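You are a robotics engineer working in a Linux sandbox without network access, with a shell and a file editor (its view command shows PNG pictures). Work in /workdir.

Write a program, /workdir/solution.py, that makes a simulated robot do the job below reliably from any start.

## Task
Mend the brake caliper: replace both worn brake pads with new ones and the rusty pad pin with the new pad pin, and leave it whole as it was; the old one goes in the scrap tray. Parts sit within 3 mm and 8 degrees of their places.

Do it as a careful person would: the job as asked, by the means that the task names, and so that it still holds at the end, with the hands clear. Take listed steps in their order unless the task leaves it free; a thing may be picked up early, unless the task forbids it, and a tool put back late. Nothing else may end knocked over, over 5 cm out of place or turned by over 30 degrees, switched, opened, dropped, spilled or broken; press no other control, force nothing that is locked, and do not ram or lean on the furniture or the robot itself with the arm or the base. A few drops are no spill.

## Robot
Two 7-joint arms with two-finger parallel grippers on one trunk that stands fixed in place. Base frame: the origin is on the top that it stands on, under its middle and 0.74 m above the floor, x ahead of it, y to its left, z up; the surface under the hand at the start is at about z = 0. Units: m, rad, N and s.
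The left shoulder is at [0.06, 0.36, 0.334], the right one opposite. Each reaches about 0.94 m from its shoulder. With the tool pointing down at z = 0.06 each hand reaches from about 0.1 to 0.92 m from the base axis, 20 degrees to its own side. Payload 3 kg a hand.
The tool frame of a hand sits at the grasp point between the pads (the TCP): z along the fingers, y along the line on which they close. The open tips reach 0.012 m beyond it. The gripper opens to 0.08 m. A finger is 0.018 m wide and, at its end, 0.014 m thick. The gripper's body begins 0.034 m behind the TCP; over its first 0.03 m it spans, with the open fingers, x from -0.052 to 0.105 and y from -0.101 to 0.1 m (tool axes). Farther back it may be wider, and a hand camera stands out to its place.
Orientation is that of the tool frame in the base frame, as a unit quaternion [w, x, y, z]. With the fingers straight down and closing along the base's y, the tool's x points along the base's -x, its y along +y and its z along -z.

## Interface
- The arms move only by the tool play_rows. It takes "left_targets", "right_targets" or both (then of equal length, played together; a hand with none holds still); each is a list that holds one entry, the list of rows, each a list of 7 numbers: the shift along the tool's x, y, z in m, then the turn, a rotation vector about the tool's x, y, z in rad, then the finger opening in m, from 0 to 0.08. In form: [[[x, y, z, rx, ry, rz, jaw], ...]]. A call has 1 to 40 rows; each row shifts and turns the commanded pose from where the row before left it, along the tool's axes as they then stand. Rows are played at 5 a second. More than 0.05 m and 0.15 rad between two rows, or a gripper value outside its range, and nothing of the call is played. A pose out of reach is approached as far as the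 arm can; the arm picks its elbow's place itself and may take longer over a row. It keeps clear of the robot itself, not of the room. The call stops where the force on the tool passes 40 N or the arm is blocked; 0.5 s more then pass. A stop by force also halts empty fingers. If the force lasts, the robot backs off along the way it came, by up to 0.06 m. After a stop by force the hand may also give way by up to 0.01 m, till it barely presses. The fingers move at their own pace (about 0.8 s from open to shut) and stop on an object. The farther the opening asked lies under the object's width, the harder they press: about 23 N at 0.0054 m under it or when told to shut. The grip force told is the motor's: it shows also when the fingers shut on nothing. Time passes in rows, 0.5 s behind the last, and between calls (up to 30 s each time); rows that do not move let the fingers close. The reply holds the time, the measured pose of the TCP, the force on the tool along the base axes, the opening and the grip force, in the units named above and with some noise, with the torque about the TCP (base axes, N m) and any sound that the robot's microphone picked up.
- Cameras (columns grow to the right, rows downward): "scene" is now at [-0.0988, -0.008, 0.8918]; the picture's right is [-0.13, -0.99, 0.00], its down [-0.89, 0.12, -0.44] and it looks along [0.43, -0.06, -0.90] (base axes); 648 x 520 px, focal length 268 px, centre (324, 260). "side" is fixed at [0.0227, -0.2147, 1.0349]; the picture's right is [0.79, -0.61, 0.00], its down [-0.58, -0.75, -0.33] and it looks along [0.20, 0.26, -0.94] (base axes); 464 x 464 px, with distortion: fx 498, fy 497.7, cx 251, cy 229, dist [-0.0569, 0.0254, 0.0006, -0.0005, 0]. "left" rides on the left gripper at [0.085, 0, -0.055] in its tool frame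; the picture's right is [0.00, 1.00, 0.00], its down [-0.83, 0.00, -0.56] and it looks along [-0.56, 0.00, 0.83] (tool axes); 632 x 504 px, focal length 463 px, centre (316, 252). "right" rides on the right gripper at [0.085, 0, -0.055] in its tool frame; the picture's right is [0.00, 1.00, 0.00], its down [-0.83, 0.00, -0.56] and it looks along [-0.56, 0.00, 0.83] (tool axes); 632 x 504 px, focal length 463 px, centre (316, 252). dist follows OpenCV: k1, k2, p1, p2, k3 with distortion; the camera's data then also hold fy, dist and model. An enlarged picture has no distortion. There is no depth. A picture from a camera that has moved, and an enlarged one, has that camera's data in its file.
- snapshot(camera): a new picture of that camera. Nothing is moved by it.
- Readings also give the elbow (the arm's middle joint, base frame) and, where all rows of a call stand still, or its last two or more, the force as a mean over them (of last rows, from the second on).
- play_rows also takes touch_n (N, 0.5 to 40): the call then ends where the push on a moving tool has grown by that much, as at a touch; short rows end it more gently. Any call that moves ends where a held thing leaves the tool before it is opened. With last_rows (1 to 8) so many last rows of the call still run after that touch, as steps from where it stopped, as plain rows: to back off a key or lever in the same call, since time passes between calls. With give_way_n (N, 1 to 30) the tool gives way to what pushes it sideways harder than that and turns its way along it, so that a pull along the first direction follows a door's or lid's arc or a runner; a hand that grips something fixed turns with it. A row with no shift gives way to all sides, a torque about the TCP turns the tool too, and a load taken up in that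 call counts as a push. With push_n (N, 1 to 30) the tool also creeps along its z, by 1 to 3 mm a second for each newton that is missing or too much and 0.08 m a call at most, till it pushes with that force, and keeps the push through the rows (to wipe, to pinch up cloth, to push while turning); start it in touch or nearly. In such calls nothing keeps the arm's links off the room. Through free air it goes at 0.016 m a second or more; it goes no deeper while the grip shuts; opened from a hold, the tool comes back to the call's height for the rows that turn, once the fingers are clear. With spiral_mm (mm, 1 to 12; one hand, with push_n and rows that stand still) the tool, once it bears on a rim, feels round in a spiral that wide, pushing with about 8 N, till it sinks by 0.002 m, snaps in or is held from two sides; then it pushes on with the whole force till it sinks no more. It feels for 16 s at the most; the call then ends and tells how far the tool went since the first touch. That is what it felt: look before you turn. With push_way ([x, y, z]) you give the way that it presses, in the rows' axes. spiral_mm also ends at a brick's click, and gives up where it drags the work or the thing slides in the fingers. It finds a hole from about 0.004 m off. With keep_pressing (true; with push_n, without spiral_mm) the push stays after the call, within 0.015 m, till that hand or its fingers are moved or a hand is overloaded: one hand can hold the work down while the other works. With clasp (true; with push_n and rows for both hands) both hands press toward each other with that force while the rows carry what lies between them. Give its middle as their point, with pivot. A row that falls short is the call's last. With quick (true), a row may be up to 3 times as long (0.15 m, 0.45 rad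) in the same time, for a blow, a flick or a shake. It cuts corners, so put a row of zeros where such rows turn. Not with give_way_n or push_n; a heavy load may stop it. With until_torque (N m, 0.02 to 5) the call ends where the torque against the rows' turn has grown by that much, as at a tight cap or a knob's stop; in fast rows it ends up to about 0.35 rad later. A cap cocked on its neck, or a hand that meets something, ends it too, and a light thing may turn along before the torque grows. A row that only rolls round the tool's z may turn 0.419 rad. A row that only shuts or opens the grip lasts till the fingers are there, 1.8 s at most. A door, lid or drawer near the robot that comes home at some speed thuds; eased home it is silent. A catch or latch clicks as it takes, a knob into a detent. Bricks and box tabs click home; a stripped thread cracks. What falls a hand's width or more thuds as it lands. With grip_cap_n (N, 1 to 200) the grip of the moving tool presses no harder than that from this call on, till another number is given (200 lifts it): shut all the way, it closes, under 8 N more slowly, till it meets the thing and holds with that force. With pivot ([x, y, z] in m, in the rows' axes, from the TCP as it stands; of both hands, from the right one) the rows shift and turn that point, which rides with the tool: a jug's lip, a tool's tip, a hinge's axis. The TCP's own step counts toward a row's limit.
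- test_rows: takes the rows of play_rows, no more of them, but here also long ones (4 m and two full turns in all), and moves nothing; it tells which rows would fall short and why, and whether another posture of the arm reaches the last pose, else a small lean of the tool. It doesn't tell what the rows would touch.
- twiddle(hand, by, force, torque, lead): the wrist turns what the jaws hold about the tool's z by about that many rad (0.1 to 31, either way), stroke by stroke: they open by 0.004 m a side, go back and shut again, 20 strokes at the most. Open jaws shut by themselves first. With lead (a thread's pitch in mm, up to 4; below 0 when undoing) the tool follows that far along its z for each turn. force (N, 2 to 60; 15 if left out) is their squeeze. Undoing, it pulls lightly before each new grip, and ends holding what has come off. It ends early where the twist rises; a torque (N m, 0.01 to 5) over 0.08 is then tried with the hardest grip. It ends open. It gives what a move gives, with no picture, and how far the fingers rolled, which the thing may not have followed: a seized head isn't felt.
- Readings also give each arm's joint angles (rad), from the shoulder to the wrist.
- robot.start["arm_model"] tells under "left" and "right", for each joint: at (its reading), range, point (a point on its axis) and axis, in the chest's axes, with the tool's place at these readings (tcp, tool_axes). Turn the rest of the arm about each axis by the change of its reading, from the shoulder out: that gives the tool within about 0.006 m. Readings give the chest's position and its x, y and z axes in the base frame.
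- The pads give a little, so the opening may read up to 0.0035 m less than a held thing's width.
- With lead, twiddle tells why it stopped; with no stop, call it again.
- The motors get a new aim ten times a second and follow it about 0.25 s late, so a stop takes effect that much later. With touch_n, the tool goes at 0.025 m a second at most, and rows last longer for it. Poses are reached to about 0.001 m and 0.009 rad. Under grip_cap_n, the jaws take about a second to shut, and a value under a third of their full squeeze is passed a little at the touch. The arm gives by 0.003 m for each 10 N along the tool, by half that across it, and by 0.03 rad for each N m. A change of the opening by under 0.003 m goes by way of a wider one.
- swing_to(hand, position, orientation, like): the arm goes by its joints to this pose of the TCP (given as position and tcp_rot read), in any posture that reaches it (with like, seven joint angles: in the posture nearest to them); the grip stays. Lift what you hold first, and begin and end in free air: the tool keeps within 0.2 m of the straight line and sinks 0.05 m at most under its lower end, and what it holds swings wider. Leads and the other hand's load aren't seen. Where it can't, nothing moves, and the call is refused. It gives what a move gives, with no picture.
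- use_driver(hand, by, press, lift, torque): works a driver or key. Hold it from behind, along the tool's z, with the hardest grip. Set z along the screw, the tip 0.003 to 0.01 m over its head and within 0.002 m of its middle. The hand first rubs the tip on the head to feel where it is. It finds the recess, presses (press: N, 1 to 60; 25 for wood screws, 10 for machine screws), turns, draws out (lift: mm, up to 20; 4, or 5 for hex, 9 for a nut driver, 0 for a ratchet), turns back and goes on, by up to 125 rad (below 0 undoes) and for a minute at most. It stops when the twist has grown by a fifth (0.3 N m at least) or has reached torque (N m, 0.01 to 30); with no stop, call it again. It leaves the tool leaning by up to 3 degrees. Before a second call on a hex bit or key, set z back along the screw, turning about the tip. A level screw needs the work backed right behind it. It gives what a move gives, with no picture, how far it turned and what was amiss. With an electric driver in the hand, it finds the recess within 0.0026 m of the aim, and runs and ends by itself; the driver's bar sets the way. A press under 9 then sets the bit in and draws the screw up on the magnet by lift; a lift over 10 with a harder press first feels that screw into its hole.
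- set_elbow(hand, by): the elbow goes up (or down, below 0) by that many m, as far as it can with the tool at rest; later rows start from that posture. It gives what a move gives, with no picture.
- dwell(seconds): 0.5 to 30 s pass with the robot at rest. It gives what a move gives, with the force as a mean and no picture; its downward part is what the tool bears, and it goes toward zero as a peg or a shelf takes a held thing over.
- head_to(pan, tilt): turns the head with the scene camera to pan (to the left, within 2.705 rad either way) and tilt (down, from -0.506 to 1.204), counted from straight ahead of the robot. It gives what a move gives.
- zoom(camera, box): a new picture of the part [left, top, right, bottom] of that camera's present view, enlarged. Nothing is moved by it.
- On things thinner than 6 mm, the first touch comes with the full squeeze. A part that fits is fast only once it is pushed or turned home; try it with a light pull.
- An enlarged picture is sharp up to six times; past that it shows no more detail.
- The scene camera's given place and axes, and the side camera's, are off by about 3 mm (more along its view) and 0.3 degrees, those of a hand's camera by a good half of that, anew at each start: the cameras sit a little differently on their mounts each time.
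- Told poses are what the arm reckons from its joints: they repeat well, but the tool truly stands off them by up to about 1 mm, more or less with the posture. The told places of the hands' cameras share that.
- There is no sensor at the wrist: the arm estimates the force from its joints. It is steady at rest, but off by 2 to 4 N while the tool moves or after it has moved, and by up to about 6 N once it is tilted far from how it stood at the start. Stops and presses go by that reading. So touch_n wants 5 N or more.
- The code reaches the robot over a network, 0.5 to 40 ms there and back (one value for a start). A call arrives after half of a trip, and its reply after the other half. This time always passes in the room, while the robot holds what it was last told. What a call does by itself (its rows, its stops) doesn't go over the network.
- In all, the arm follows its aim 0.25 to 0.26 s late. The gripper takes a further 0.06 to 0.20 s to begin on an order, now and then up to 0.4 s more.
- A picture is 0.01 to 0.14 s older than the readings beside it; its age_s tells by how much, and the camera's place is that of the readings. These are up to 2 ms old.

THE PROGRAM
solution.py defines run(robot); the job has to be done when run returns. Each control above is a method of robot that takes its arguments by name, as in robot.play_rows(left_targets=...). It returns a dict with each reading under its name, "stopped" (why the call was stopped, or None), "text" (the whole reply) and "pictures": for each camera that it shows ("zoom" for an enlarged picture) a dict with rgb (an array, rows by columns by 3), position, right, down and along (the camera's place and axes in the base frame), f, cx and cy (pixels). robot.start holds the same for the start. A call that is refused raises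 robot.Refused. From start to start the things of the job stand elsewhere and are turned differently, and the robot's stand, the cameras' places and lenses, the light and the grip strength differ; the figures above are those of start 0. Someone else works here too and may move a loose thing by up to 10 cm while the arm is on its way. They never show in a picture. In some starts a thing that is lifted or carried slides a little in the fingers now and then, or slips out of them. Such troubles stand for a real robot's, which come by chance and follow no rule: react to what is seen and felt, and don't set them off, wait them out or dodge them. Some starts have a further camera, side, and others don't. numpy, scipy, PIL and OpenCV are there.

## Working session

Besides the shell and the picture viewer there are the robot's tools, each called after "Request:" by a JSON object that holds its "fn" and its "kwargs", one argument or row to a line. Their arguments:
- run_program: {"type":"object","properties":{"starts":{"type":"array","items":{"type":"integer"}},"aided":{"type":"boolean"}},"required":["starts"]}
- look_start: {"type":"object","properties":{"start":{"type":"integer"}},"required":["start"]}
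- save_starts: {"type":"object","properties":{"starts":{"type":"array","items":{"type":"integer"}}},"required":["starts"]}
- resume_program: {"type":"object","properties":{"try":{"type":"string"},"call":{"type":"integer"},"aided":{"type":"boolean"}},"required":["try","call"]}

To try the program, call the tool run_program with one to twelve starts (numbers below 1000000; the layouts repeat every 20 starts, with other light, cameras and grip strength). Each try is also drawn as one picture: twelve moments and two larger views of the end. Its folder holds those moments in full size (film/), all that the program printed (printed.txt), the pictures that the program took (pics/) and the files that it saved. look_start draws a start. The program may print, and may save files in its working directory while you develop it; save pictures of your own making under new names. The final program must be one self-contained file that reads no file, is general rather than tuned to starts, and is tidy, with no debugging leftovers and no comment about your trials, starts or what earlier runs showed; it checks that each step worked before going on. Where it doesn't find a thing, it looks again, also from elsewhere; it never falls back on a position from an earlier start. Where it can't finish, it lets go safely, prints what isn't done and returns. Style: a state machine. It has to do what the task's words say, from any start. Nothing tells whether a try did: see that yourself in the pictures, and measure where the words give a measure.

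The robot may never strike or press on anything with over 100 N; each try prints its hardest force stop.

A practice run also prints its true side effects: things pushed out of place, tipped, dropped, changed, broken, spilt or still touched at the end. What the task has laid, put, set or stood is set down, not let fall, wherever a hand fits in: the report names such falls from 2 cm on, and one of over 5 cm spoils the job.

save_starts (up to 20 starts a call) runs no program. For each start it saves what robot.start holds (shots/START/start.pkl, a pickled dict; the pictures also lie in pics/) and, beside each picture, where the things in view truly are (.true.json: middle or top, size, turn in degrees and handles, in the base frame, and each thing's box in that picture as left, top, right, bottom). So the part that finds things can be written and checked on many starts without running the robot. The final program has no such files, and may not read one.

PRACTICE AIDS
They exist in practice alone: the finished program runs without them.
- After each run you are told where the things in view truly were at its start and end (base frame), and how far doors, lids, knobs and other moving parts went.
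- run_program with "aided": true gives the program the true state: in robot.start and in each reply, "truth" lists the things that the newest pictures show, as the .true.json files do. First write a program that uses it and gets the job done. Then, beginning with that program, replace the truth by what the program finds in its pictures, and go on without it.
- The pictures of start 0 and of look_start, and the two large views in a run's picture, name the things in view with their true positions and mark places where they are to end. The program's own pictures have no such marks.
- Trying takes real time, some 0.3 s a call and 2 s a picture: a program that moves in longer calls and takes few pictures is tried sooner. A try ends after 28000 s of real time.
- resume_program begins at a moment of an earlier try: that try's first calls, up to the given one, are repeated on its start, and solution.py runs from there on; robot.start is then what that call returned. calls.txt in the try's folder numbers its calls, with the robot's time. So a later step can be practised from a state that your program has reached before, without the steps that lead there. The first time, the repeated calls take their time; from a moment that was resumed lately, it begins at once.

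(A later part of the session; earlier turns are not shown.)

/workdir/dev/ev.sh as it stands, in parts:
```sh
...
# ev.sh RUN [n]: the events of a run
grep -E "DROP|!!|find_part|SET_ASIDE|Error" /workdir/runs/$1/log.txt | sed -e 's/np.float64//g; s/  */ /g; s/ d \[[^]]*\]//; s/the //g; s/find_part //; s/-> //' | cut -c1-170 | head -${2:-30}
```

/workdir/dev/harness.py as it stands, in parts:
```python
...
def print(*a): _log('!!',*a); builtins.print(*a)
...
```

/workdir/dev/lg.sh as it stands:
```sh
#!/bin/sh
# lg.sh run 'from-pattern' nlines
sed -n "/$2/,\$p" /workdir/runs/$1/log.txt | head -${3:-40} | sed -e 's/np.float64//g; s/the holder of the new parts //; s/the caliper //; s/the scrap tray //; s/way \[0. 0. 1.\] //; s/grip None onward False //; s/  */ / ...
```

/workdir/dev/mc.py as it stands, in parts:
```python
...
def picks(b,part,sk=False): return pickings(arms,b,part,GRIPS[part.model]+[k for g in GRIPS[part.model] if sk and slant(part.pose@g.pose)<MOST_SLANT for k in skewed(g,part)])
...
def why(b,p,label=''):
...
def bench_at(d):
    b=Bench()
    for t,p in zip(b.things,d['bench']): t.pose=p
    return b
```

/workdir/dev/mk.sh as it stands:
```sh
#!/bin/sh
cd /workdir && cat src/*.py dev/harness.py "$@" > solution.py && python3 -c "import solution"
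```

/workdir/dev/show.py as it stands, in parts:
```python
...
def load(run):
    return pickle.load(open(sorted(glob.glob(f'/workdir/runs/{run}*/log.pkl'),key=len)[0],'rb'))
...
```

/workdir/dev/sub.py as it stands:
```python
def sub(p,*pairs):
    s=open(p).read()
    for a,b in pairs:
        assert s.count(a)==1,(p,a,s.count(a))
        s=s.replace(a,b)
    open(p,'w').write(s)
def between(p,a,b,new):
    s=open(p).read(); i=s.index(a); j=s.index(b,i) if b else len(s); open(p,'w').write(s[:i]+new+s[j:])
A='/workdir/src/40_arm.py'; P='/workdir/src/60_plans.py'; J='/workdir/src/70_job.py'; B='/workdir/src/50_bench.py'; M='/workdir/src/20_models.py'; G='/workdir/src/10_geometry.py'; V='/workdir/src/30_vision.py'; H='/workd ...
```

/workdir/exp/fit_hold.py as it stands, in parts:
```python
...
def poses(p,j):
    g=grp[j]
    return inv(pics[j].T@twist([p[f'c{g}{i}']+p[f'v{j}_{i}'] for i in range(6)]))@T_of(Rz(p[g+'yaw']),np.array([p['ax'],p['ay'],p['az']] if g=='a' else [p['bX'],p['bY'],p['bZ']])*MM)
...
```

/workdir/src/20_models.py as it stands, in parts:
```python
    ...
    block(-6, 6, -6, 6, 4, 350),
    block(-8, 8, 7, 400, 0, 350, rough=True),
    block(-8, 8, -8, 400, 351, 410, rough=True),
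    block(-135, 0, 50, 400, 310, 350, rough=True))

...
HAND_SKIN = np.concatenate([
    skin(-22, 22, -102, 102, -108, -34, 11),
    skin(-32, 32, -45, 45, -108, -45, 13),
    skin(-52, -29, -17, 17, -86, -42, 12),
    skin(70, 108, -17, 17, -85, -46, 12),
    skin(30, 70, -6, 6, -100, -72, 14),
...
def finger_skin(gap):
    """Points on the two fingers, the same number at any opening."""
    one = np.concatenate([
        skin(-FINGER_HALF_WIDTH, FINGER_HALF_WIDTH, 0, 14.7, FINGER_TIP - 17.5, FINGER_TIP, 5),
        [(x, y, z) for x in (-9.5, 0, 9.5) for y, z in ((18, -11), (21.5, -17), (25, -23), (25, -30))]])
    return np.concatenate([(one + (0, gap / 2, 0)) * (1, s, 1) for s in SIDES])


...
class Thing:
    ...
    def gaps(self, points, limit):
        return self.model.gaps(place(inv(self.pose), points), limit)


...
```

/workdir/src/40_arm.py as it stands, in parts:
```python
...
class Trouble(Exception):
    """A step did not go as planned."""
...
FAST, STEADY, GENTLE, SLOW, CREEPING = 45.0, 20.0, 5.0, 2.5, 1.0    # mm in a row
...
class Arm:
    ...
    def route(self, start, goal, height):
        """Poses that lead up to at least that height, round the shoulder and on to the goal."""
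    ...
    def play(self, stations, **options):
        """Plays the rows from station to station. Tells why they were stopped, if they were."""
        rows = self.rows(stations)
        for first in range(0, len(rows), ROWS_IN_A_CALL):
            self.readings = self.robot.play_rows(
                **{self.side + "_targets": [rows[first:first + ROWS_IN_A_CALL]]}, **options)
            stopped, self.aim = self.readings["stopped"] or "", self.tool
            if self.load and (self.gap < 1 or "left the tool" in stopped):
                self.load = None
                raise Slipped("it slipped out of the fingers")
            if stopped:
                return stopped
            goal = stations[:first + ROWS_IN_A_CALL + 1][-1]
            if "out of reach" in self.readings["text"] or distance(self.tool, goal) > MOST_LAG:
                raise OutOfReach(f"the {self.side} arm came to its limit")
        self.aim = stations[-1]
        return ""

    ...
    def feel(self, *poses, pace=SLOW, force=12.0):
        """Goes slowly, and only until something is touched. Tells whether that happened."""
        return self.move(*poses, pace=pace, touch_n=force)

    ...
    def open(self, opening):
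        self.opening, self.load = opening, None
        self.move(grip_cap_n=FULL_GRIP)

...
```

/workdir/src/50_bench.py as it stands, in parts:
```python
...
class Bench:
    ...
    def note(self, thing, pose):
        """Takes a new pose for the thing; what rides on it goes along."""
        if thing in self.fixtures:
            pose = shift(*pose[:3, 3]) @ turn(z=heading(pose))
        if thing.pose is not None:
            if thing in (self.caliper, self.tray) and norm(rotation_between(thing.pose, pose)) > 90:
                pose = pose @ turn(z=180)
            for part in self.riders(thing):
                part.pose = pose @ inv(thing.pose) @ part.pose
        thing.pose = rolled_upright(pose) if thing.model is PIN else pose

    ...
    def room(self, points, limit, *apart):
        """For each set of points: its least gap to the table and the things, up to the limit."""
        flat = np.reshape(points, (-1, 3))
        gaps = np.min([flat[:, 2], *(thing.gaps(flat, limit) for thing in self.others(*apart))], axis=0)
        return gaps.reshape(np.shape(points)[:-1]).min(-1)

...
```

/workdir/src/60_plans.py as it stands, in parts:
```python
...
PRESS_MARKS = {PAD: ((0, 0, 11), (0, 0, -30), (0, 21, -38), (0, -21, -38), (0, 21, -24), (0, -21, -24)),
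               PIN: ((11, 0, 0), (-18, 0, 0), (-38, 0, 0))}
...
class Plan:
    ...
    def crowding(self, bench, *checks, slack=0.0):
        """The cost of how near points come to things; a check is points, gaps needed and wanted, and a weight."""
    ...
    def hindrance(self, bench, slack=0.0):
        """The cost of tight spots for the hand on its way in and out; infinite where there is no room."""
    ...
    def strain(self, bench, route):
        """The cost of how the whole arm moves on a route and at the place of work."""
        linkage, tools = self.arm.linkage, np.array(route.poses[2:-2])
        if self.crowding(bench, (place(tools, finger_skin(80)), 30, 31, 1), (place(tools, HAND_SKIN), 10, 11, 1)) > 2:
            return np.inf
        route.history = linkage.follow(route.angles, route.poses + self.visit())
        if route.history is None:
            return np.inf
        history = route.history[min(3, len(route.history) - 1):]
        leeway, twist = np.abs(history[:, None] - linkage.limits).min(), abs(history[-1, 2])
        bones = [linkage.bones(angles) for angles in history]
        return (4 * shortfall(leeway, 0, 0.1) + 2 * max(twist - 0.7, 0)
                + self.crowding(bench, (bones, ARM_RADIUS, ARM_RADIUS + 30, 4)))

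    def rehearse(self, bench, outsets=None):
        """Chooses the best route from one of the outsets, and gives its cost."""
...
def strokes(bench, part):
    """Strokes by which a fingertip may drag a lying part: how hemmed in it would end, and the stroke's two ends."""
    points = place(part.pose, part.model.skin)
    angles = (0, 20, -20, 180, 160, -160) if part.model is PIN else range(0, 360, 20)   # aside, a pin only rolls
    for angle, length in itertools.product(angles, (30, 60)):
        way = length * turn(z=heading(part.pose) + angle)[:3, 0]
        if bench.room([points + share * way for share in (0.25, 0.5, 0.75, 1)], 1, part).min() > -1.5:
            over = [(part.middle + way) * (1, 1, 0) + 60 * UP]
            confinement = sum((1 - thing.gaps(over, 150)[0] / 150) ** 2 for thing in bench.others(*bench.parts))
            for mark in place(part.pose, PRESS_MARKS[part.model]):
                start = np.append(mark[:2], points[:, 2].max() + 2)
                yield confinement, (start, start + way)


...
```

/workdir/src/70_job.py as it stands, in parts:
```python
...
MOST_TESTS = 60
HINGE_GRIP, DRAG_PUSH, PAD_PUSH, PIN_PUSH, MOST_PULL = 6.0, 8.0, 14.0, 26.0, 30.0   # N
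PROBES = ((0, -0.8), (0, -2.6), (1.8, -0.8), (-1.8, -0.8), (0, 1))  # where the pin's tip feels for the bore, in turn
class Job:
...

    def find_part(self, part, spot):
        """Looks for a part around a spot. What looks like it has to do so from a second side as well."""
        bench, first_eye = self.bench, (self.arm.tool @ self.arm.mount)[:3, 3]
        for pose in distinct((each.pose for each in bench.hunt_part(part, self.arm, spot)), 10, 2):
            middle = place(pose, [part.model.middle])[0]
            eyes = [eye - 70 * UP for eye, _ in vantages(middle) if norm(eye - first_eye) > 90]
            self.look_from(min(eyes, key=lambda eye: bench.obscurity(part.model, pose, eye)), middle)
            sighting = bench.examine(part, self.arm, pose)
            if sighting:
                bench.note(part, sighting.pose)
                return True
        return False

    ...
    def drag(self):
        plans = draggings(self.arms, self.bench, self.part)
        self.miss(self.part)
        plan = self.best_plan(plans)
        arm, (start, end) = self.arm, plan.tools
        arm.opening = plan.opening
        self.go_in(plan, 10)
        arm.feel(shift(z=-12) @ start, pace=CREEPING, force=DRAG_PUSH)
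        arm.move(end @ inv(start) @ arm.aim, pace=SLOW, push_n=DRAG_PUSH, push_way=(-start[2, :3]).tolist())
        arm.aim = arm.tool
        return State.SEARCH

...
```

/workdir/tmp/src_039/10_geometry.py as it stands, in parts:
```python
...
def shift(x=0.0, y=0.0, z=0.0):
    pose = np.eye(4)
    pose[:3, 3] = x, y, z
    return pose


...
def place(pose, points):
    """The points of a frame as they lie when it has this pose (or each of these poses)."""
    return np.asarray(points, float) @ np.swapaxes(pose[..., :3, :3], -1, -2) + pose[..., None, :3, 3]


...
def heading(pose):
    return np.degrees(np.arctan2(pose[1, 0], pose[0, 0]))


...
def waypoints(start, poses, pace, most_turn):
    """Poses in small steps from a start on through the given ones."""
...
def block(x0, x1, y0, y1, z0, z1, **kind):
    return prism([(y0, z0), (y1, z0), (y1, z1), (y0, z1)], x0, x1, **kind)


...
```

```bash
cd /workdir; for s in 4 9 13 16 18; do echo "== $s"; grep -E "DROP|!!|FORCED|DRAGGED|push_n|find_part.*True" runs/045_start$s/log.txt | sed -e 's/np.float64//g; s/  */ /g; s/ d \[[^]]*\]//; s/the //g; s/find_part //; s/-> //; s/.push_way.: \[[^]]*\]//' | cut -c1-230; done
```

```text
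== 4
 DROP at [272.3 5.1 300. ] 0.0
!! SCRAP, rusty pin: it slipped out of fingers
 rusty pin true [] PIN True w 0.68 m 0.68 v 1.00 pic [26] at [387.7 89.9 3.6] cpu 3.5
 FORCED DRAG from [398.8 100.8 4.5] -135
 l 126.0 {'push_n': 8.0, } p [412.3 147.3 38.7] F [-1.4 -4.6 7.2] gap 79.9 0.2 []
 DRAGGED by [42.7 42.2 0. ] opening 80 ended [0. 0.7 9.3]
 rusty pin true [] PIN True w 0.74 m 0.74 v 1.00 pic [39] at [386.9 89.3 3.8] cpu 3.0
 FORCED DRAG from [397.9 100.9 4.5] -135
 l 174.0 {'push_n': 8.0, } p [448.8 157.9 40. ] F [-3. -2.3 6.3] gap 79.9 0.1 []
 DRAGGED by [42.7 42.2 0. ] opening 80 ended [-2.5 -2.5 -7.3]
 rusty pin true [] PIN True w 0.57 m 0.57 v 1.00 pic [71] at [435.2 123.1 7.5] cpu 11.5
!! APPROACH, rusty pin: it does not lie as it seemed to
!! APPROACH, rusty pin: right arm was stopped: stopped in row 30 (right hand): force on tool passed its limit at 45 N (readings are from after stop); commanded pose is now measured one
 rusty pin true [] PIN True w 0.69 m 0.69 v 1.00 pic [86] at [436.3 124.7 3.1] cpu 3.1
 DROP at [ 274. -215.9 300.2] 0.0
!! FIT_PAD, first new pad: it slipped out of fingers
 first new pad true [] PAD True w 0.68 m 0.69 v 0.88 pic [126] at [ 272.3 -219.8 56.9] cpu 7.5
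!! Done: new pads and new pin are in caliper, old ones in scrap tray.
== 9
 DROP at [189.2 200.5 143.8] 0.0
!! SCRAP, second worn pad: it slipped out of fingers
 second worn pad true [] PAD True w 0.78 m 0.78 v 0.96 pic [45] at [235.4 182.6 8. ] cpu 5.5
 DROP at [262.6 -22.4 269.1] 0.0
!! FIT_PIN, new pin: it slipped out of fingers
 new pin true [] PIN True w 0.71 m 0.71 v 0.98 pic [144] at [276.1 31.8 12.6] cpu 10.4
 FORCED DRAG from [271.8 16.2 13.4] 74
 l 454.5 {'push_n': 8.0, } p [302.8 -22.9 32.3] F [ 0.1 -0.2 9.1] gap 79.5 0.2 []
!! DRAG, new pin: left arm came to its limit
!! SEARCH, new pin: left arm came to its limit
 new pin true [] PIN True w 0.72 m 0.72 v 0.97 pic [210] at [276.7 32.4 11.3] cpu 3.4
 FORCED DRAG from [272.4 16.2 13.3] 74
 l 566.9 {'push_n': 8.0, } p [210.3 -30.8 19.1] F [0.1 3. 7. ] gap 79.8 0.9 []
!! DRAG, new pin: left arm came to its limit
 new pin true [] PIN True w 0.71 m 0.72 v 0.94 pic [283] at [271.4 13.3 9.1] cpu 3.5
!! SET_ASIDE, new pin: it has slid in fingers
!! SET_ASIDE, new pin: it has slid in fingers
 new pin true [] PIN True w 0.66 m 0.66 v 1.00 pic [318] at [329.6 -78.9 2.6] cpu 11.8
!! Done: new pads and new pin are in caliper, old ones in scrap tray.
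== 13
!! SCRAP, first worn pad: it has slid in fingers
 DROP at [265. 73. 299.8] 0.0
!! SCRAP, second worn pad: it slipped out of fingers
 second worn pad true [] PAD True w 0.72 m 0.72 v 1.00 pic [45] at [308.3 89.7 15.1] cpu 5.0
 DROP at [ 329.4 -159.8 168.9] 0.0
!! DRAW_OUT, second new pad: it slipped out of fingers
 second new pad true [] PAD True w 0.64 m 0.66 v 0.84 pic [65] at [ 329. -162.2 57.7] cpu 5.8
!! Done: new pads and new pin are in caliper, old ones in scrap tray.
== 16
 DROP at [ 262.6 -129.4 281.8] 0.0
!! DRAW_OUT, rusty pin: it slipped out of fingers
 rusty pin true [] PIN True w 0.62 m 0.64 v 0.82 pic [27] at [ 233. -114.9 5.6] cpu 3.4
 FORCED DRAG from [235.5 -99.7 13. ] -105
 l 124.8 {'push_n': 8.0, } p [ 144.1 -175.6 24.2] F [-0.7 -0.5 7.6] gap 80.0 0.1 ["left hand out of reach, approached as far as arm can: row 24 (row 24: arm would meet robot's body; short by 0.001 m and 0.0 rad)"]
!! DRAG, rusty pin: left arm came to its limit
!! SEARCH, rusty pin: left arm came to its limit
 rusty pin true [] PIN True w 0.61 m 0.63 v 0.82 pic [40] at [ 230.5 -111.9 2.7] cpu 3.8
 FORCED DRAG from [231.8 -98.8 10.5] -95
 l 198.8 {'push_n': 8.0, } p [ 157.3 -178.1 23.5] F [ 1.1 10.3 11. ] gap 80.0 0.1 []
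!! DRAG, rusty pin: left arm came to its limit
 rusty pin true [] PIN True w 0.69 m 0.70 v 0.91 pic [50] at [ 230.5 -125.8 3.6] cpu 3.4
 DROP at [286.3 149.1 261.1] 0.0
!! SCRAP, first worn pad: it slipped out of fingers
 first worn pad true [] PAD True w 0.66 m 0.66 v 0.99 pic [73] at [279.1 134.5 5.4] cpu 5.2
!! Done: new pads and new pin are in caliper, old ones in scrap tray.
== 18
!! DRAW_OUT, new pin: it slipped out of fingers
 new pin true [] PIN True w 0.71 m 0.71 v 1.00 pic [67] at [ 328. -312.2 2.9] cpu 2.9
 FORCED DRAG from [ 312.5 -314.1 4.4] 7
 l 372.1 {'push_n': 8.0, } p [ 298.4 -295.5 25.6] F [3.5 1.8 8.5] gap 79.2 0.2 []
 DRAGGED by [-53.5 -27.2 0. ] opening 80 ended [ 1. -2.5 -3.7]
 new pin true [] PIN True w 0.72 m 0.72 v 1.00 pic [75] at [ 273.8 -337.8 2.4] cpu 2.8
 FORCED DRAG from [ 257.6 -340.5 4.6] 10
 l 450.4 {'push_n': 8.0, } p [ 258.3 -304. 27.9] F [2.4 1.1 9.2] gap 79.5 0.1 []
 DRAGGED by [-26. -14.9 0. ] opening 80 ended [ 3.2 -1.3 -3.7]
 new pin true [] PIN True w 0.69 m 0.69 v 1.00 pic [87] at [ 248.1 -353.5 3.2] cpu 3.2
 DROP at [ 328.9 -337.4 225.5] 0.0
!! DRAW_OUT, new pin: it slipped out of fingers
 new pin true [] PIN True w 0.67 m 0.67 v 1.00 pic [97] at [ 304.4 -342. 1.7] cpu 2.9
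!! Done: new pads and new pin are in caliper, old ones in scrap tray.
```

```bash
cd /workdir; dev/lg.sh 045_start4 'FORCED DRAG' 8 260 | sed 's/.push_way.: \[[^]]*\]//'; echo ...; dev/lg.sh 045_start4 'at .435.2' 22 260; echo; dev/lg.sh 045_start9 'FORCED DRAG' 14 260| sed 's/.push_way.: \[[^]]*\]//'; echo ...;  dev/lg.sh 045_start9 'FORCED DRAG from .272.4' 7 260| sed 's/.push_way.: \[[^]]*\]//'
```

```text
 FORCED DRAG from [398.8 100.8 4.5] -135
[86s call 83] DRAG the rusty pin
 plan left cost 19.9+2.5 at [412.3 146.6 29.4] head 105 slant 3 roll -4 strain 0.0 route 0.3 step 0 tests 1 cpu 10.7
 l 120.6 {'touch_n': 8.0} p [369.3 104.7 39.8] F [1. -2.3 1. ] gap 79.9 0.1 ['TOUCH']
 l 126.0 {'push_n': 8.0, } p [412.3 147.3 38.7] F [-1.4 -4.6 7.2] gap 79.9 0.2 []
 DRAGGED by [42.7 42.2 0. ] opening 80 ended [0. 0.7 9.3]
[126s call 92] SEARCH the rusty pin
 plan left cost 3.0+0.0 at [305.9 -243.3 310.2] head -177 slant 30 roll 107 strain 0.0 route 0.3 step 0 tests 1
...
 find_part the rusty pin true [] PIN True w 0.57 m 0.57 v 1.00 pic [71] d [1.5 -0.9 -3.3 -4.3 10.2 8.6] at [435.2 123.1 7.5] cpu 11.5
[206s call 177] APPROACH the rusty pin
 plan left cost 11.5+1.0 at [449.2 149. 41.4] head 76 slant 10 roll -51 strain 1.1 route 0.3 step 0 grip ((8.832471015972683), 8.5, False) onward False tests 1 cpu 9.2
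 confirm the rusty pin PIN True w 0.40 m 0.40 v 1.00 pic [72] d [-0.7 0.3 -5.1 0.7 -11.7 -0.3] at [435.7 125.9 8. ]
!! APPROACH, the rusty pin: it does not lie as it seemed to
[223s call 182] APPROACH the rusty pin
 plan right cost 6.0+3.7 at [452.3 158.1 34.7] head 50 slant 15 roll 121 strain 1.6 route 0.3 step 0 grip (5, 5, False) onward False tests 1 cpu 8.8
 r 253.5 {} p [460.9 142.3 312.7] F [-2.1 -2.5 1.6] gap 36.3 0.1 ['stopped in row 30 (right hand): the force on the tool passed its limit at 45 N (the readings are from after the stop); the commanded pose is now the m']
!! APPROACH, the rusty pin: the right arm was stopped: stopped in row 30 (right hand): the force on the tool passed its limit at 45 N (the readings are from after the stop); the commanded pose is now the measured one
[260s call 189] APPROACH the rusty pin
 plan right cost 10.5+1.2 at [451.8 157.7 34.7] head -112 slant 15 roll -44 strain 0.0 route 0.3 step 0 grip ((9.536199803056245), 9.5, False) onward False tests 1 cpu 6.5
 confirm the rusty pin PIN False w 0.24 m 0.24 v 1.00 pic [73] d [0.3 3.5 13.2 -0.1 -1.5 -12.4] at [436.5 122.2 23.4]
[274s call 194] SEARCH the rusty pin
 plan right cost 2.0+0.0 at [258.6 -197.2 311.8] head -90 slant 26 roll -9 strain 0.0 route 0.3 step 0 tests 1
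 hunt_fixture HOLDER True w 0.56 m 0.56 v 1.00 pic [75] d [0.1 0.1 0. 0. -0. -0. ] at [262.4 -220.4 1.1] cpu 0.6
 plan right cost 3.0+0.0 at [305.1 183.2 308.6] head 177 slant 30 roll -103 strain 0.0 route 0.3 step 0 tests 1 cpu 0.2
 hunt_fixture TRAY True w 0.68 m 0.68 v 1.00 pic [77] d [-0. 0.1 0.3 -0. 0. 0. ] at [260.9 160.7 0.1] cpu 0.6
 plan right cost 2.3+0.0 at [481.3 117.9 388.3] head 150 slant 30 roll -115 strain 0.0 route 0.3 step 0 tests 1
 hunt_part the rusty pin True
 plan right cost 1.1+0.0 at [372. 136.8 339.8] head -180 slant 10 roll -99 strain 0.0 route 0.3 step 0 tests 1
 find_part the rusty pin true [] PIN True w 0.69 m 0.69 v 1.00 pic [86] d [-0.3 0.3 -2.6 1.3 0.2 0. ] at [436.3 124.7 3.1] cpu 3.1
[298s call 224] APPROACH the rusty pin

 FORCED DRAG from [271.8 16.2 13.4] 74
[425s call 365] DRAG the new pin
 plan left cost 30.2+2.8 at [302. -23.2 53.4] head -60 slant 45 roll -129 strain 0.0 route 0.3 step 0 tests 1 cpu 9.5
 l 451.6 {'touch_n': 8.0} p [310.6 5.8 42.5] F [-0.1 0.3 0.3] gap 79.5 0.1 []
 l 454.5 {'push_n': 8.0, } p [302.8 -22.9 32.3] F [0.1 -0.2 9.1] gap 79.5 0.2 []
!! DRAG, the new pin: the left arm came to its limit
[454s call 371] SEARCH the new pin
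 plan left cost 3.0+0.0 at [224.2 -89.4 315.2] head -149 slant 26 roll 126 strain 0.0 route 0.3 step 0 tests 1 cpu 0.5
!! SEARCH, the new pin: the left arm came to its limit
[466s call 374] SEARCH the new pin
 plan left cost 2.2+0.0 at [231.1 -112.2 314. ] head -178 slant 28 roll 103 strain 0.0 route 0.3 step 0 tests 1
 hunt_fixture HOLDER True w 0.76 m 0.76 v 1.00 pic [146] d [-0. 0.1 0. -0. -0. 0. ] at [193.3 -104.2 0.3] cpu 0.8
 plan left cost 2.1+0.0 at [191.5 189.2 315.5] head 149 slant 26 roll 59 strain 0.0 route 0.3 step 0 tests 1
 hunt_fixture TRAY True w 0.77 m 0.77 v 1.00 pic [148] d [0. -0.1 0.4 -0. -0. -0. ] at [166. 194. 0.1] cpu 0.5
...
 FORCED DRAG from [272.4 16.2 13.3] 74
[537s call 468] DRAG the new pin
 plan left cost 27.4+2.5 at [209.7 -31.5 40.3] head -90 slant 20 roll -151 strain 0.5 route 0.3 step 0 tests 1 cpu 9.4
 l 564.0 {'touch_n': 8.0} p [217. -2. 28.8] F [-0.4 0.1 2.1] gap 79.5 0.0 []
 l 566.9 {'push_n': 8.0, } p [210.3 -30.8 19.1] F [0.1 3. 7. ] gap 79.8 0.9 []
!! DRAG, the new pin: the left arm came to its limit
[567s call 474] SEARCH the new pin
```

```bash
cd /workdir; for d in runs/045_* runs/039_*; do echo $d $(grep -E "hunt_fixture the (caliper|wire rack)" $d/log.txt | head -4 | grep -v "caliper.*pic \[[1-9][0-9]" | sed -e 's/np.float64//g; s/  */ /g; s/ d \[[^]]*\]//; s/hunt_fixture the [a-z ]*//; s/cpu.*//; s/ m 0\... / /; s/-> //' ); done; cat > /tmp/q.py <<'EOF'
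exec(open('/workdir/dev/mc.py').read())
P,F=pickle.load(open('/workdir/runs/045_start4/log.pkl','rb'))
b=bench_at(P[72]); print(b.obstacles[1].pose, b.obstacles[0].pose)
EOF
python3 /tmp/q.py; grep -n "45 N" -B2 runs/045_start4/calls.txt | cut -c1-300
```

```text
runs/045_start1 CALIPER True w 0.47 v 1.00 pic [4] at [284.5 -90.7 182.5] RACK True w 0.72 v 1.00 pic [12] at [542.6 181.2 -1.4]
runs/045_start13 CALIPER True w 0.44 v 1.00 pic [4] at [284.8 -39.8 182.5] RACK True w 0.67 v 1.00 pic [12] at [543.8 235. -2.1]
runs/045_start16 CALIPER True w 0.46 v 1.00 pic [4] at [284.2 -39.2 182.3] RACK True w 0.71 v 1.00 pic [12] at [542.7 233.6 -2.8]
runs/045_start18 CALIPER True w 0.51 v 1.00 pic [4] at [233.8 8.9 182.9] RACK True w 0.64 v 0.94 pic [12] at [490.7 284.4 -4.2]
runs/045_start4 CALIPER True w 0.47 v 1.00 pic [4] at [284.2 -40.4 182.6] RACK True w 0.68 v 1.00 pic [12] at [541.7 235. -3. ]
runs/045_start9 CALIPER True w 0.44 v 1.00 pic [4] at [283.5 57.8 182.5] RACK True w 0.72 v 0.85 pic [12] at [541.6 333.1 -2.8]
runs/039_start28 CALIPER True w 0.44 v 1.00 pic [4] at [284.1 59.9 182.8] RACK True w 0.71 v 0.83 pic [12] at [541.8 336.4 -1.2]
runs/039_start29 CALIPER True w 0.47 v 1.00 pic [4] at [286.6 60.1 182.6] RACK True w 0.72 v 0.83 pic [12] at [545.3 334.6 -1.9]
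runs/039_start31 CALIPER True w 0.49 v 1.00 pic [4] at [284.6 60.3 183.1] RACK True w 0.71 v 0.83 pic [12] at [541.8 336.5 -3. ]
runs/039_start32 CALIPER True w 0.42 v 1.00 pic [4] at [284.9 60.7 182.9] RACK True w 0.66 v 0.64 pic [12] at [542.9 335.4 -1.3]
runs/039_start33 CALIPER True w 0.50 v 1.00 pic [4] at [284.2 -40.8 182.7] RACK True w 0.69 v 1.00 pic [12] at [542.3 234.8 -4.7]
runs/039_start34 CALIPER True w 0.50 v 1.00 pic [4] at [234.9 109.2 182.4] RACK True w 0.58 v 0.67 pic [12] at [492.9 384.6 -3.7]
runs/039_start35 CALIPER True w 0.43 v 1.00 pic [4] at [236.5 7.9 182.2] RACK True w 0.63 v 0.94 pic [12] at [495.2 283.2 -2.3]
runs/039_start36 CALIPER True w 0.47 v 1.00 pic [4] at [285.2 -40.1 182.2] RACK True w 0.70 v 1.00 pic [12] at [544. 235.6 -3.6]
runs/039_start37 CALIPER True w 0.48 v 1.00 pic [4] at [236.3 9.5 182.2] RACK True w 0.67 v 0.93 pic [12] at [493.3 285.5 -3.2]
runs/039_start38 CALIPER True w 0.44 v 1.00 pic [4] at [237.2 11.4 182.2] RACK True w 0.64 v 0.92 pic [12] at [495.5 287. -1.2]
runs/039_start39 CALIPER True w 0.48 v 1.00 pic [4] at [284.3 59.9 183.1] RACK True w 0.73 v 0.83 pic [12] at [543.3 334.5 -3.3]
runs/039_start40 CALIPER True w 0.43 v 1.00 pic [4] at [235.3 -39.2 182.5] RACK True w 0.68 v 1.00 pic [12] at [491.8 236.6 -1.9]
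[[  1.    -0.     0.01 541.71]
 [  0.     1.     0.01 235.03]
 [ -0.01  -0.01   1.    -2.98]
 [  0.     0.     0.     1.  ]] [[  -0.03    1.      0.    397.92]
 [  -1.     -0.03   -0.   -122.45]
 [  -0.     -0.      1.      6.36]
 [   0.      0.      0.      1.  ]]
```

```bash
cd /workdir; sed -n 183,192p runs/045_start4/calls.txt | cut -c1-260; ls runs/045_start4 runs/045_start4/film; cat > /tmp/q.py <<'EOF'
exec(open('/workdir/dev/mc.py').read())
P,F=pickle.load(open('/workdir/runs/045_start4/log.pkl','rb'))
B=b=bench_at(P[73]); part=b.parts[0]
ps=[p for p in picks(b,part) if p.arm.side=='right' and norm(p.tools[0][:3,3]-(452.3,158.1,34.7))<1]
for p in ps:
    if abs(heading(p.tools[0])-50)<3 and not any(p.sidestep):
        print(p.hindrance(b),p.rehearse(b)); why(b,p)
        st=waypoints(p.route.poses[0],p.route.poses[1:],FAST,8); print(len(st))
        for i,s in enumerate(st):
            if i>22: print(i,s[:3,3].round(),round(heading(s)),b.obstacles[1].gaps(place(s,HAND_SKIN),60).min().round(),b.obstacles[1].gaps(place(s,finger_skin(36)),60).min().round(),HAND_SKIN[b.obstacles[1].gaps(place(s,HAND_SKIN),60).argmin()])
EOF
python3 /tmp/q.py
```

```text
183 222.7 s play_rows
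184 222.7 s zoom
185 225.6 s play_rows
186 239.2 s play_rows
187 243.0 s swing_to
188 246.7 s swing_to
189 246.8 s test_rows
190 253.5 s play_rows
191 260.0 s play_rows
192 266.7 s test_rows
runs/045_start4:
calls.txt
film
film.png
log.pkl
log.txt
pics
printed.txt
solution.py

runs/045_start4/film:
00_0s.png
01_24s.png
02_46s.png
03_75s.png
04_119s.png
05_150s.png
06_197s.png
07_271s.png
08_336s.png
09_438s.png
10_542s.png
11_661s.png
3.6508376878878783 2.9273031213829466
 r c6.0 h3.7 slant 15 z [ 0.12 -0.23 -0.97] roll 121 F 3 rusty pi@0.145 [452. 163.  26.] H 4 leaflet@5.159 [512.  88. 194.] B ('73 wire rac@18.11 [422. 213. 272.]', array([2.12, 0.91, 2.49, 1.29, 2.3 , 1.13, 0.77]))
31
23 [497.  16. 390.] -3 60.0 60.0 [ -22. -102. -108.]
24 [493.  35. 377.] 4 60.0 60.0 [ -22. -102. -108.]
25 [489.  55. 364.] 12 49.0 60.0 [  22. -102. -108.]
26 [482.  76. 351.] 20 50.0 60.0 [  35.    -80.18 -112.  ]
27 [474.  96. 339.] 27 47.0 60.0 [  45.    -45.   -122.25]
28 [467. 117. 326.] 35 17.0 60.0 [108. -17. -85.]
29 [460. 137. 313.] 43 3.0 60.0 [108.     5.67 -85.  ]
30 [452. 158. 300.] 50 8.0 60.0 [108.  17. -46.]
```

```bash
cd /workdir/dev && python3 - <<'EOF'
from sub import *
sub(M,("""    block(-8, 8, 7, 400, 0, 350, rough=True),
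    block(-8, 8, -8, 400, 351, 410, rough=True),
""","""    block(-12, 12, 7, 400, 0, 350, rough=True),
    block(-16, 16, -16, 400, 351, 420, rough=True),
"""))
sub(B,("""        if thing in self.fixtures:
            pose = shift(*pose[:3, 3])""","""        if thing not in self.parts:
            pose = shift(*pose[:3, 3])"""))
sub(P,("""        if self.crowding(bench, (place(tools, finger_skin(80)), 30, 31, 1), (place(tools, HAND_SKIN), 10, 11, 1)) > 2:
            return np.inf
""","""        passage = np.array(waypoints(route.poses[1], route.poses[2:], 35, 12))
        if self.crowding(bench, (place(tools, finger_skin(80)), 30, 31, 1), (place(tools, HAND_SKIN), 10, 11, 1),
                         (place(passage[min(1, len(passage) - 1):], HAND_SKIN[::2]), 0, 1, 1)) == np.inf:
            return np.inf
"""),
("""    angles = (0, 20,""","""    marks = [mark for mark in place(part.pose, PRESS_MARKS[part.model]) if bench.room([mark], 10, part) < 8]
    angles = (0, 20,"""),
("""            for mark in place(part.pose, PRESS_MARKS[part.model]):
""","""            for mark in marks:
"""))
sub(A,('arm came to its limit")','arm fell short of its goal")'))
sub(J,("6.0, 8.0, 14.0","6.0, 12.0, 14.0"),
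("""        arm.feel(shift(z=-12) @ start, pace=CREEPING, force=DRAG_PUSH)
""","""        if not arm.feel(shift(z=-14) @ start, pace=CREEPING, force=DRAG_PUSH):
            raise Trouble("the fingertip did not meet it")
"""))
EOF
cd /workdir; dev/mk.sh
```

```text
(no output)
```

Request:
{"fn": "run_program", "kwargs": {
  "starts": [41,42,43,44,45,46,47,48,49,50,51,52]
}}

```text
start 41: the program ran to its end; ended at 345 s after 275 calls; force stops 0; side effects: none; picture: runs/046_start41/film.png
truly, at the start (base frame, m): new brake pad middle [0.185, -0.202, 0.044], turned -71.0 degrees; new brake pad middle [0.169, -0.154, 0.044], turned -71.0 degrees; new pad pin middle [0.118, -0.199, 0.027], turned 54.0 degrees; worn brake pad middle [0.283, -0.097, 0.168], turned -105.0 degrees; worn brake pad middle [0.287, -0.083, 0.168], turned 75.0 degrees; rusty pad pin middle [0.283, -0.096, 0.181], turned -105.0 degrees; scrap tray top [0.319, 0.064, 0.004], turned -88.0 degrees; brake leaflet middle [0.566, -0.204, 0.133], turned -102.0 degrees
truly, at the end (base frame, m): new brake pad middle [0.287, -0.084, 0.168], turned 75.0 degrees; new brake pad middle [0.283, -0.097, 0.168], turned -105.0 degrees; new pad pin middle [0.283, -0.096, 0.181], turned -39.0 degrees; worn brake pad middle [0.282, 0.038, 0.009], turned 91.0 degrees; worn brake pad middle [0.358, 0.04, 0.009], turned 91.0 degrees; rusty pad pin middle [0.318, 0.098, 0.009], turned 7.0 degrees; scrap tray top [0.319, 0.064, 0.004], turned -88.0 degrees
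Done: the new pads and the new pin are in the caliper, the old ones in the scrap tray.

start 42: the program ran to its end; ended at 359 s after 274 calls; force stops 0; side effects: none; picture: runs/046_start42/film.png
truly, at the start (base frame, m): new brake pad middle [0.261, -0.184, 0.044], turned -110.0 degrees; new brake pad middle [0.278, -0.137, 0.044], turned -110.0 degrees; new pad pin middle [0.21, -0.14, 0.027], turned 15.0 degrees; worn brake pad middle [0.283, 0.003, 0.168], turned -105.0 degrees; worn brake pad middle [0.287, 0.017, 0.168], turned 75.0 degrees; rusty pad pin middle [0.283, 0.004, 0.181], turned -105.0 degrees; scrap tray top [0.242, 0.179, 0.004], turned -96.0 degrees; brake leaflet middle [0.49, -0.024, 0.133], turned -85.0 degrees
truly, at the end (base frame, m): new brake pad middle [0.283, 0.004, 0.168], turned -105.0 degrees; new brake pad middle [0.287, 0.016, 0.168], turned 75.0 degrees; new pad pin middle [0.283, 0.004, 0.181], turned -12.0 degrees; worn brake pad middle [0.203, 0.159, 0.009], turned 178.0 degrees; worn brake pad middle [0.277, 0.149, 0.009], turned 83.0 degrees; rusty pad pin middle [0.244, 0.214, 0.009], turned 68.0 degrees; scrap tray top [0.242, 0.179, 0.004], turned -96.0 degrees
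Done: the new pads and the new pin are in the caliper, the old ones in the scrap tray.

start 43: the program ran to its end; ended at 448 s after 342 calls; force stops 0; side effects: none; picture: runs/046_start43/film.png
truly, at the start (base frame, m): new brake pad middle [0.19, -0.114, 0.044], turned -105.0 degrees; new brake pad middle [0.203, -0.066, 0.044], turned -105.0 degrees; new pad pin middle [0.136, -0.075, 0.027], turned 25.0 degrees; worn brake pad middle [0.233, 0.053, 0.168], turned -105.0 degrees; worn brake pad middle [0.237, 0.067, 0.168], turned 75.0 degrees; rusty pad pin middle [0.233, 0.054, 0.181], turned -105.0 degrees; scrap tray top [0.225, 0.222, 0.004], turned -102.0 degrees; brake leaflet middle [0.483, -0.004, 0.133], turned -87.0 degrees
truly, at the end (base frame, m): new brake pad middle [0.233, 0.054, 0.168], turned -105.0 degrees; new brake pad middle [0.237, 0.066, 0.168], turned 75.0 degrees; new pad pin middle [0.233, 0.054, 0.181], turned -22.0 degrees; worn brake pad middle [0.224, 0.222, 0.009], turned 35.0 degrees; worn brake pad middle [0.185, 0.263, 0.014], turned -13.0 degrees; rusty pad pin middle [0.235, 0.258, 0.009], turned -81.0 degrees; scrap tray top [0.225, 0.223, 0.004], turned -102.0 degrees
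Done: the new pads and the new pin are in the caliper, the old ones in the scrap tray.

start 44: the program ran to its end; ended at 350 s after 274 calls; force stops 0; side effects: none; picture: runs/046_start44/film.png
truly, at the start (base frame, m): new brake pad middle [0.269, -0.255, 0.044], turned -124.0 degrees; new brake pad middle [0.297, -0.213, 0.044], turned -124.0 degrees; new pad pin middle [0.23, -0.2, 0.027], turned 1.0 degrees; worn brake pad middle [0.283, -0.047, 0.168], turned -105.0 degrees; worn brake pad middle [0.287, -0.033, 0.168], turned 75.0 degrees; rusty pad pin middle [0.283, -0.046, 0.181], turned -105.0 degrees; scrap tray top [0.234, 0.148, 0.004], turned -74.0 degrees; brake leaflet middle [0.496, -0.126, 0.133], turned -92.0 degrees
truly, at the end (base frame, m): new brake pad middle [0.284, -0.046, 0.168], turned -105.0 degrees; new brake pad middle [0.287, -0.034, 0.168], turned 75.0 degrees; new pad pin middle [0.283, -0.046, 0.181], turned -27.0 degrees; worn brake pad middle [0.278, 0.135, 0.009], turned 105.0 degrees; worn brake pad middle [0.19, 0.161, 0.012], turned 106.0 degrees; rusty pad pin middle [0.224, 0.181, 0.009], turned 81.0 degrees; scrap tray top [0.234, 0.148, 0.004], turned -74.0 degrees
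Done: the new pads and the new pin are in the caliper, the old ones in the scrap tray.

start 45: the program ran to its end; ended at 401 s after 286 calls; force stops 0; side effects: none; picture: runs/046_start45/film.png
truly, at the start (base frame, m): new brake pad middle [0.351, -0.189, 0.044], turned -100.0 degrees; new brake pad middle [0.359, -0.14, 0.044], turned -100.0 degrees; new pad pin middle [0.293, -0.155, 0.027], turned 26.0 degrees; worn brake pad middle [0.233, 0.003, 0.168], turned -105.0 degrees; worn brake pad middle [0.237, 0.017, 0.168], turned 75.0 degrees; rusty pad pin middle [0.233, 0.004, 0.181], turned -105.0 degrees; scrap tray top [0.296, 0.157, 0.004], turned -101.0 degrees; brake leaflet middle [0.565, -0.014, 0.133], turned -85.0 degrees
truly, at the end (base frame, m): new brake pad middle [0.233, 0.004, 0.168], turned -105.0 degrees; new brake pad middle [0.237, 0.016, 0.168], turned 75.0 degrees; new pad pin middle [0.233, 0.004, 0.181], turned -53.0 degrees; worn brake pad middle [0.338, 0.175, 0.009], turned -33.0 degrees; worn brake pad middle [0.264, 0.185, 0.009], turned 80.0 degrees; rusty pad pin middle [0.291, 0.124, 0.009], turned 0.0 degrees; scrap tray top [0.296, 0.157, 0.004], turned -101.0 degrees
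Done: the new pads and the new pin are in the caliper, the old ones in the scrap tray.

start 46: the program ran to its end; ended at 344 s after 275 calls; force stops 0; side effects: none; picture: runs/046_start46/film.png
truly, at the start (base frame, m): new brake pad middle [0.339, -0.261, 0.044], turned -78.0 degrees; new brake pad middle [0.329, -0.212, 0.044], turned -78.0 degrees; new pad pin middle [0.273, -0.252, 0.027], turned 49.0 degrees; worn brake pad middle [0.283, -0.097, 0.168], turned -105.0 degrees; worn brake pad middle [0.287, -0.083, 0.168], turned 75.0 degrees; rusty pad pin middle [0.283, -0.096, 0.181], turned -105.0 degrees; scrap tray top [0.311, 0.089, 0.004], turned -109.0 degrees; brake leaflet middle [0.564, -0.166, 0.133], turned -89.0 degrees
truly, at the end (base frame, m): new brake pad middle [0.287, -0.083, 0.168], turned 75.0 degrees; new brake pad middle [0.284, -0.097, 0.168], turned -104.0 degrees; new pad pin middle [0.283, -0.096, 0.181], turned -45.0 degrees; worn brake pad middle [0.338, 0.054, 0.009], turned 71.0 degrees; worn brake pad middle [0.268, 0.077, 0.009], turned 71.0 degrees; rusty pad pin middle [0.324, 0.121, 0.009], turned -98.0 degrees; scrap tray top [0.311, 0.089, 0.004], turned -109.0 degrees
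Done: the new pads and the new pin are in the caliper, the old ones in the scrap tray.

start 47: the program ran to its end; ended at 407 s after 342 calls; force stops 0; side effects: none; picture: runs/046_start47/film.png
truly, at the start (base frame, m): new brake pad middle [0.355, -0.262, 0.044], turned -64.0 degrees; new brake pad middle [0.333, -0.217, 0.044], turned -64.0 degrees; new pad pin middle [0.288, -0.268, 0.027], turned 63.0 degrees; worn brake pad middle [0.283, -0.097, 0.168], turned -105.0 degrees; worn brake pad middle [0.287, -0.083, 0.168], turned 75.0 degrees; rusty pad pin middle [0.283, -0.096, 0.181], turned -105.0 degrees; scrap tray top [0.277, 0.069, 0.004], turned -89.0 degrees; brake leaflet middle [0.59, -0.185, 0.133], turned -90.0 degrees
truly, at the end (base frame, m): new brake pad middle [0.287, -0.083, 0.168], turned 74.0 degrees; new brake pad middle [0.283, -0.097, 0.168], turned -105.0 degrees; new pad pin middle [0.283, -0.096, 0.181], turned 164.0 degrees; worn brake pad middle [0.315, 0.04, 0.009], turned 92.0 degrees; worn brake pad middle [0.235, 0.091, 0.009], turned 1.0 degrees; rusty pad pin middle [0.28, 0.127, 0.009], turned 93.0 degrees; scrap tray top [0.277, 0.069, 0.004], turned -89.0 degrees
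FIT_PAD, the first new pad: it slipped out of the fingers
Done: the new pads and the new pin are in the caliper, the old ones in the scrap tray.

start 48: the program ran to its end; ended at 398 s after 292 calls; force stops 0; side effects: none; picture: runs/046_start48/film.png
truly, at the start (base frame, m): new brake pad middle [0.229, -0.105, 0.044], turned -109.0 degrees; new brake pad middle [0.245, -0.058, 0.044], turned -109.0 degrees; new pad pin middle [0.177, -0.063, 0.027], turned 21.0 degrees; worn brake pad middle [0.283, 0.053, 0.168], turned -105.0 degrees; worn brake pad middle [0.287, 0.067, 0.168], turned 75.0 degrees; rusty pad pin middle [0.283, 0.054, 0.181], turned -105.0 degrees; scrap tray top [0.359, 0.227, 0.004], turned -99.0 degrees; brake leaflet middle [0.598, -0.023, 0.133], turned -81.0 degrees
truly, at the end (base frame, m): new brake pad middle [0.284, 0.054, 0.168], turned -105.0 degrees; new brake pad middle [0.286, 0.066, 0.168], turned 75.0 degrees; new pad pin middle [0.283, 0.054, 0.181], turned -19.0 degrees; worn brake pad middle [0.391, 0.197, 0.009], turned 82.0 degrees; worn brake pad middle [0.319, 0.232, 0.009], turned -17.0 degrees; rusty pad pin middle [0.362, 0.263, 0.009], turned -157.0 degrees; scrap tray top [0.359, 0.227, 0.004], turned -99.0 degrees
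SCRAP, the second worn pad: it has slid in the fingers
Done: the new pads and the new pin are in the caliper, the old ones in the scrap tray.

start 49: the program ran to its end; ended at 377 s after 282 calls; force stops 0; side effects: none; picture: runs/046_start49/film.png
truly, at the start (base frame, m): new brake pad middle [0.215, -0.123, 0.044], turned -105.0 degrees; new brake pad middle [0.228, -0.075, 0.044], turned -105.0 degrees; new pad pin middle [0.16, -0.084, 0.027], turned 26.0 degrees; worn brake pad middle [0.283, 0.053, 0.168], turned -105.0 degrees; worn brake pad middle [0.287, 0.067, 0.168], turned 75.0 degrees; rusty pad pin middle [0.283, 0.054, 0.181], turned -105.0 degrees; scrap tray top [0.166, 0.194, 0.004], turned -72.0 degrees; brake leaflet middle [0.531, -0.029, 0.133], turned -103.0 degrees
truly, at the end (base frame, m): new brake pad middle [0.284, 0.054, 0.168], turned -105.0 degrees; new brake pad middle [0.287, 0.067, 0.168], turned 75.0 degrees; new pad pin middle [0.283, 0.054, 0.181], turned -59.0 degrees; worn brake pad middle [0.138, 0.159, 0.008], turned 108.0 degrees; worn brake pad middle [0.121, 0.206, 0.01], turned 108.0 degrees; rusty pad pin middle [0.154, 0.225, 0.009], turned -29.0 degrees; scrap tray top [0.166, 0.194, 0.004], turned -72.0 degrees
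Done: the new pads and the new pin are in the caliper, the old ones in the scrap tray.

start 50: the program ran to its end; ended at 393 s after 314 calls; force stops 0; side effects: none; picture: runs/046_start50/film.png
truly, at the start (base frame, m): new brake pad middle [0.312, -0.253, 0.044], turned -111.0 degrees; new brake pad middle [0.329, -0.207, 0.044], turned -111.0 degrees; new pad pin middle [0.261, -0.209, 0.027], turned 15.0 degrees; worn brake pad middle [0.283, -0.047, 0.168], turned -105.0 degrees; worn brake pad middle [0.287, -0.033, 0.168], turned 75.0 degrees; rusty pad pin middle [0.283, -0.046, 0.181], turned -105.0 degrees; scrap tray top [0.237, 0.166, 0.004], turned -114.0 degrees; brake leaflet middle [0.599, -0.121, 0.133], turned -87.0 degrees
truly, at the end (base frame, m): new brake pad middle [0.283, -0.046, 0.168], turned -105.0 degrees; new brake pad middle [0.287, -0.034, 0.168], turned 75.0 degrees; new pad pin middle [0.283, -0.046, 0.181], turned -30.0 degrees; worn brake pad middle [0.191, 0.16, 0.009], turned 65.0 degrees; worn brake pad middle [0.264, 0.128, 0.009], turned 141.0 degrees; rusty pad pin middle [0.252, 0.196, 0.009], turned 49.0 degrees; scrap tray top [0.237, 0.166, 0.004], turned -114.0 degrees
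DRAW_OUT, the second new pad: it slipped out of the fingers
Done: the new pads and the new pin are in the caliper, the old ones in the scrap tray.

start 51: the program did not end by itself; ended at 21 s after 18 calls; force stops 0; side effects: none; picture: runs/046_start51/film.png
truly, at the start (base frame, m): new brake pad middle [0.168, -0.064, 0.044], turned -105.0 degrees; new brake pad middle [0.181, -0.016, 0.044], turned -105.0 degrees; new pad pin middle [0.114, -0.026, 0.027], turned 21.0 degrees; worn brake pad middle [0.283, 0.053, 0.168], turned -105.0 degrees; worn brake pad middle [0.287, 0.067, 0.168], turned 75.0 degrees; rusty pad pin middle [0.283, 0.054, 0.181], turned -105.0 degrees; scrap tray top [0.192, 0.198, 0.004], turned -70.0 degrees; brake leaflet middle [0.481, -0.048, 0.133], turned -96.0 degrees
truly, at the end (base frame, m): new brake pad middle [0.168, -0.064, 0.044], turned -105.0 degrees; new brake pad middle [0.181, -0.016, 0.044], turned -105.0 degrees; new pad pin middle [0.114, -0.026, 0.027], turned 21.0 degrees; worn brake pad middle [0.283, 0.053, 0.168], turned -105.0 degrees; worn brake pad middle [0.287, 0.067, 0.168], turned 75.0 degrees; rusty pad pin middle [0.283, 0.054, 0.181], turned -105.0 degrees; scrap tray top [0.192, 0.198, 0.004], turned -70.0 degrees

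start 52: the program ran to its end; ended at 381 s after 286 calls; force stops 0; side effects: none; picture: runs/046_start52/film.png
truly, at the start (base frame, m): new brake pad middle [0.255, -0.153, 0.044], turned -124.0 degrees; new brake pad middle [0.283, -0.112, 0.044], turned -124.0 degrees; new pad pin middle [0.216, -0.098, 0.027], turned 1.0 degrees; worn brake pad middle [0.283, 0.053, 0.168], turned -105.0 degrees; worn brake pad middle [0.287, 0.067, 0.168], turned 75.0 degrees; rusty pad pin middle [0.283, 0.054, 0.181], turned -105.0 degrees; scrap tray top [0.24, 0.222, 0.004], turned -69.0 degrees; brake leaflet middle [0.501, 0.05, 0.133], turned -84.0 degrees
truly, at the end (base frame, m): new brake pad middle [0.283, 0.054, 0.168], turned -105.0 degrees; new brake pad middle [0.286, 0.066, 0.168], turned 75.0 degrees; new pad pin middle [0.283, 0.054, 0.181], turned -76.0 degrees; worn brake pad middle [0.282, 0.213, 0.009], turned 20.0 degrees; worn brake pad middle [0.202, 0.208, 0.009], turned 9.0 degrees; rusty pad pin middle [0.264, 0.269, 0.009], turned 61.0 degrees; scrap tray top [0.24, 0.222, 0.004], turned -69.0 degrees
Done: the new pads and the new pin are in the caliper, the old ones in the scrap tray.
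```

```bash
cd /workdir; ls -la runs/046_start51 runs/046_start51/pics; cat runs/046_start51/printed.txt; cat runs/046_start51/calls.txt; head -22 runs/046_start52/calls.txt | tail -8; df -h /workdir /tmp; free -m; dmesg 2>/dev/null | tail -5; du -sh runs
```

```text
runs/046_start51:
total 1140
drwxr-xr-x   4 agent agent    4096 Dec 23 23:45 .
drwxr-xr-x 152 agent agent    4096 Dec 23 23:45 ..
-rw-r--r--   1 agent agent     338 Jan  1  1970 calls.txt
drwxr-xr-x   2 agent agent    4096 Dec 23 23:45 film
-rw-r--r--   1 agent agent 1036978 Jan  1  1970 film.png
drwxr-xr-x   2 agent agent    4096 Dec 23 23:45 pics
-rw-r--r--   1 agent agent       0 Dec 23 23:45 printed.txt
-rw-r--r--   1 agent agent  104221 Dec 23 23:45 solution.py

runs/046_start51/pics:
total 2932
drwxr-xr-x 2 agent agent   4096 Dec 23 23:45 .
drwxr-xr-x 4 agent agent   4096 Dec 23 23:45 ..
-rw-r--r-- 1 agent agent    196 Jan  1  1970 000_left.json
-rw-r--r-- 1 agent agent 394638 Jan  1  1970 000_left.png
-rw-r--r-- 1 agent agent    195 Jan  1  1970 000_right.json
-rw-r--r-- 1 agent agent 307862 Jan  1  1970 000_right.png
-rw-r--r-- 1 agent agent    195 Jan  1  1970 000_scene.json
-rw-r--r-- 1 agent agent 487521 Jan  1  1970 000_scene.png
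-rw-r--r-- 1 agent agent    277 Jan  1  1970 000_side.json
-rw-r--r-- 1 agent agent 301818 Jan  1  1970 000_side.png
-rw-r--r-- 1 agent agent    197 Jan  1  1970 005_left.json
-rw-r--r-- 1 agent agent 409310 Jan  1  1970 005_left.png
-rw-r--r-- 1 agent agent    194 Jan  1  1970 014_right.json
-rw-r--r-- 1 agent agent 308625 Jan  1  1970 014_right.png
-rw-r--r-- 1 agent agent    198 Jan  1  1970 020_right.json
-rw-r--r-- 1 agent agent 368048 Jan  1  1970 020_right.png
-rw-r--r-- 1 agent agent    198 Jan  1  1970 021_right.json
-rw-r--r-- 1 agent agent 367843 Jan  1  1970 021_right.png
1 2.0 s play_rows
2 2.8 s swing_to
3 3.7 s play_rows
4 4.4 s play_rows
5 4.5 s snapshot
6 6.3 s play_rows
7 10.2 s swing_to
8 13.3 s play_rows
9 14.4 s swing_to
10 15.4 s play_rows
11 16.1 s play_rows
12 16.1 s snapshot
13 16.3 s test_rows
14 19.4 s play_rows
15 20.1 s play_rows
16 20.9 s play_rows
17 20.9 s snapshot
18 20.9 s snapshot
15 19.7 s play_rows
16 20.5 s play_rows
17 20.5 s snapshot
18 20.5 s snapshot
19 24.9 s zoom
20 25.0 s snapshot
21 27.2 s zoom
22 27.3 s snapshot
Filesystem      Size  Used Avail Use% Mounted on
/dev/vda        252G   13G   69G  16% /
/dev/vda        252G   13G   69G  16% /
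               total        used        free      shared  buff/cache   available
Mem:            3984         333        3118          13         763        3651
Swap:              0           0           0
12G	runs
```

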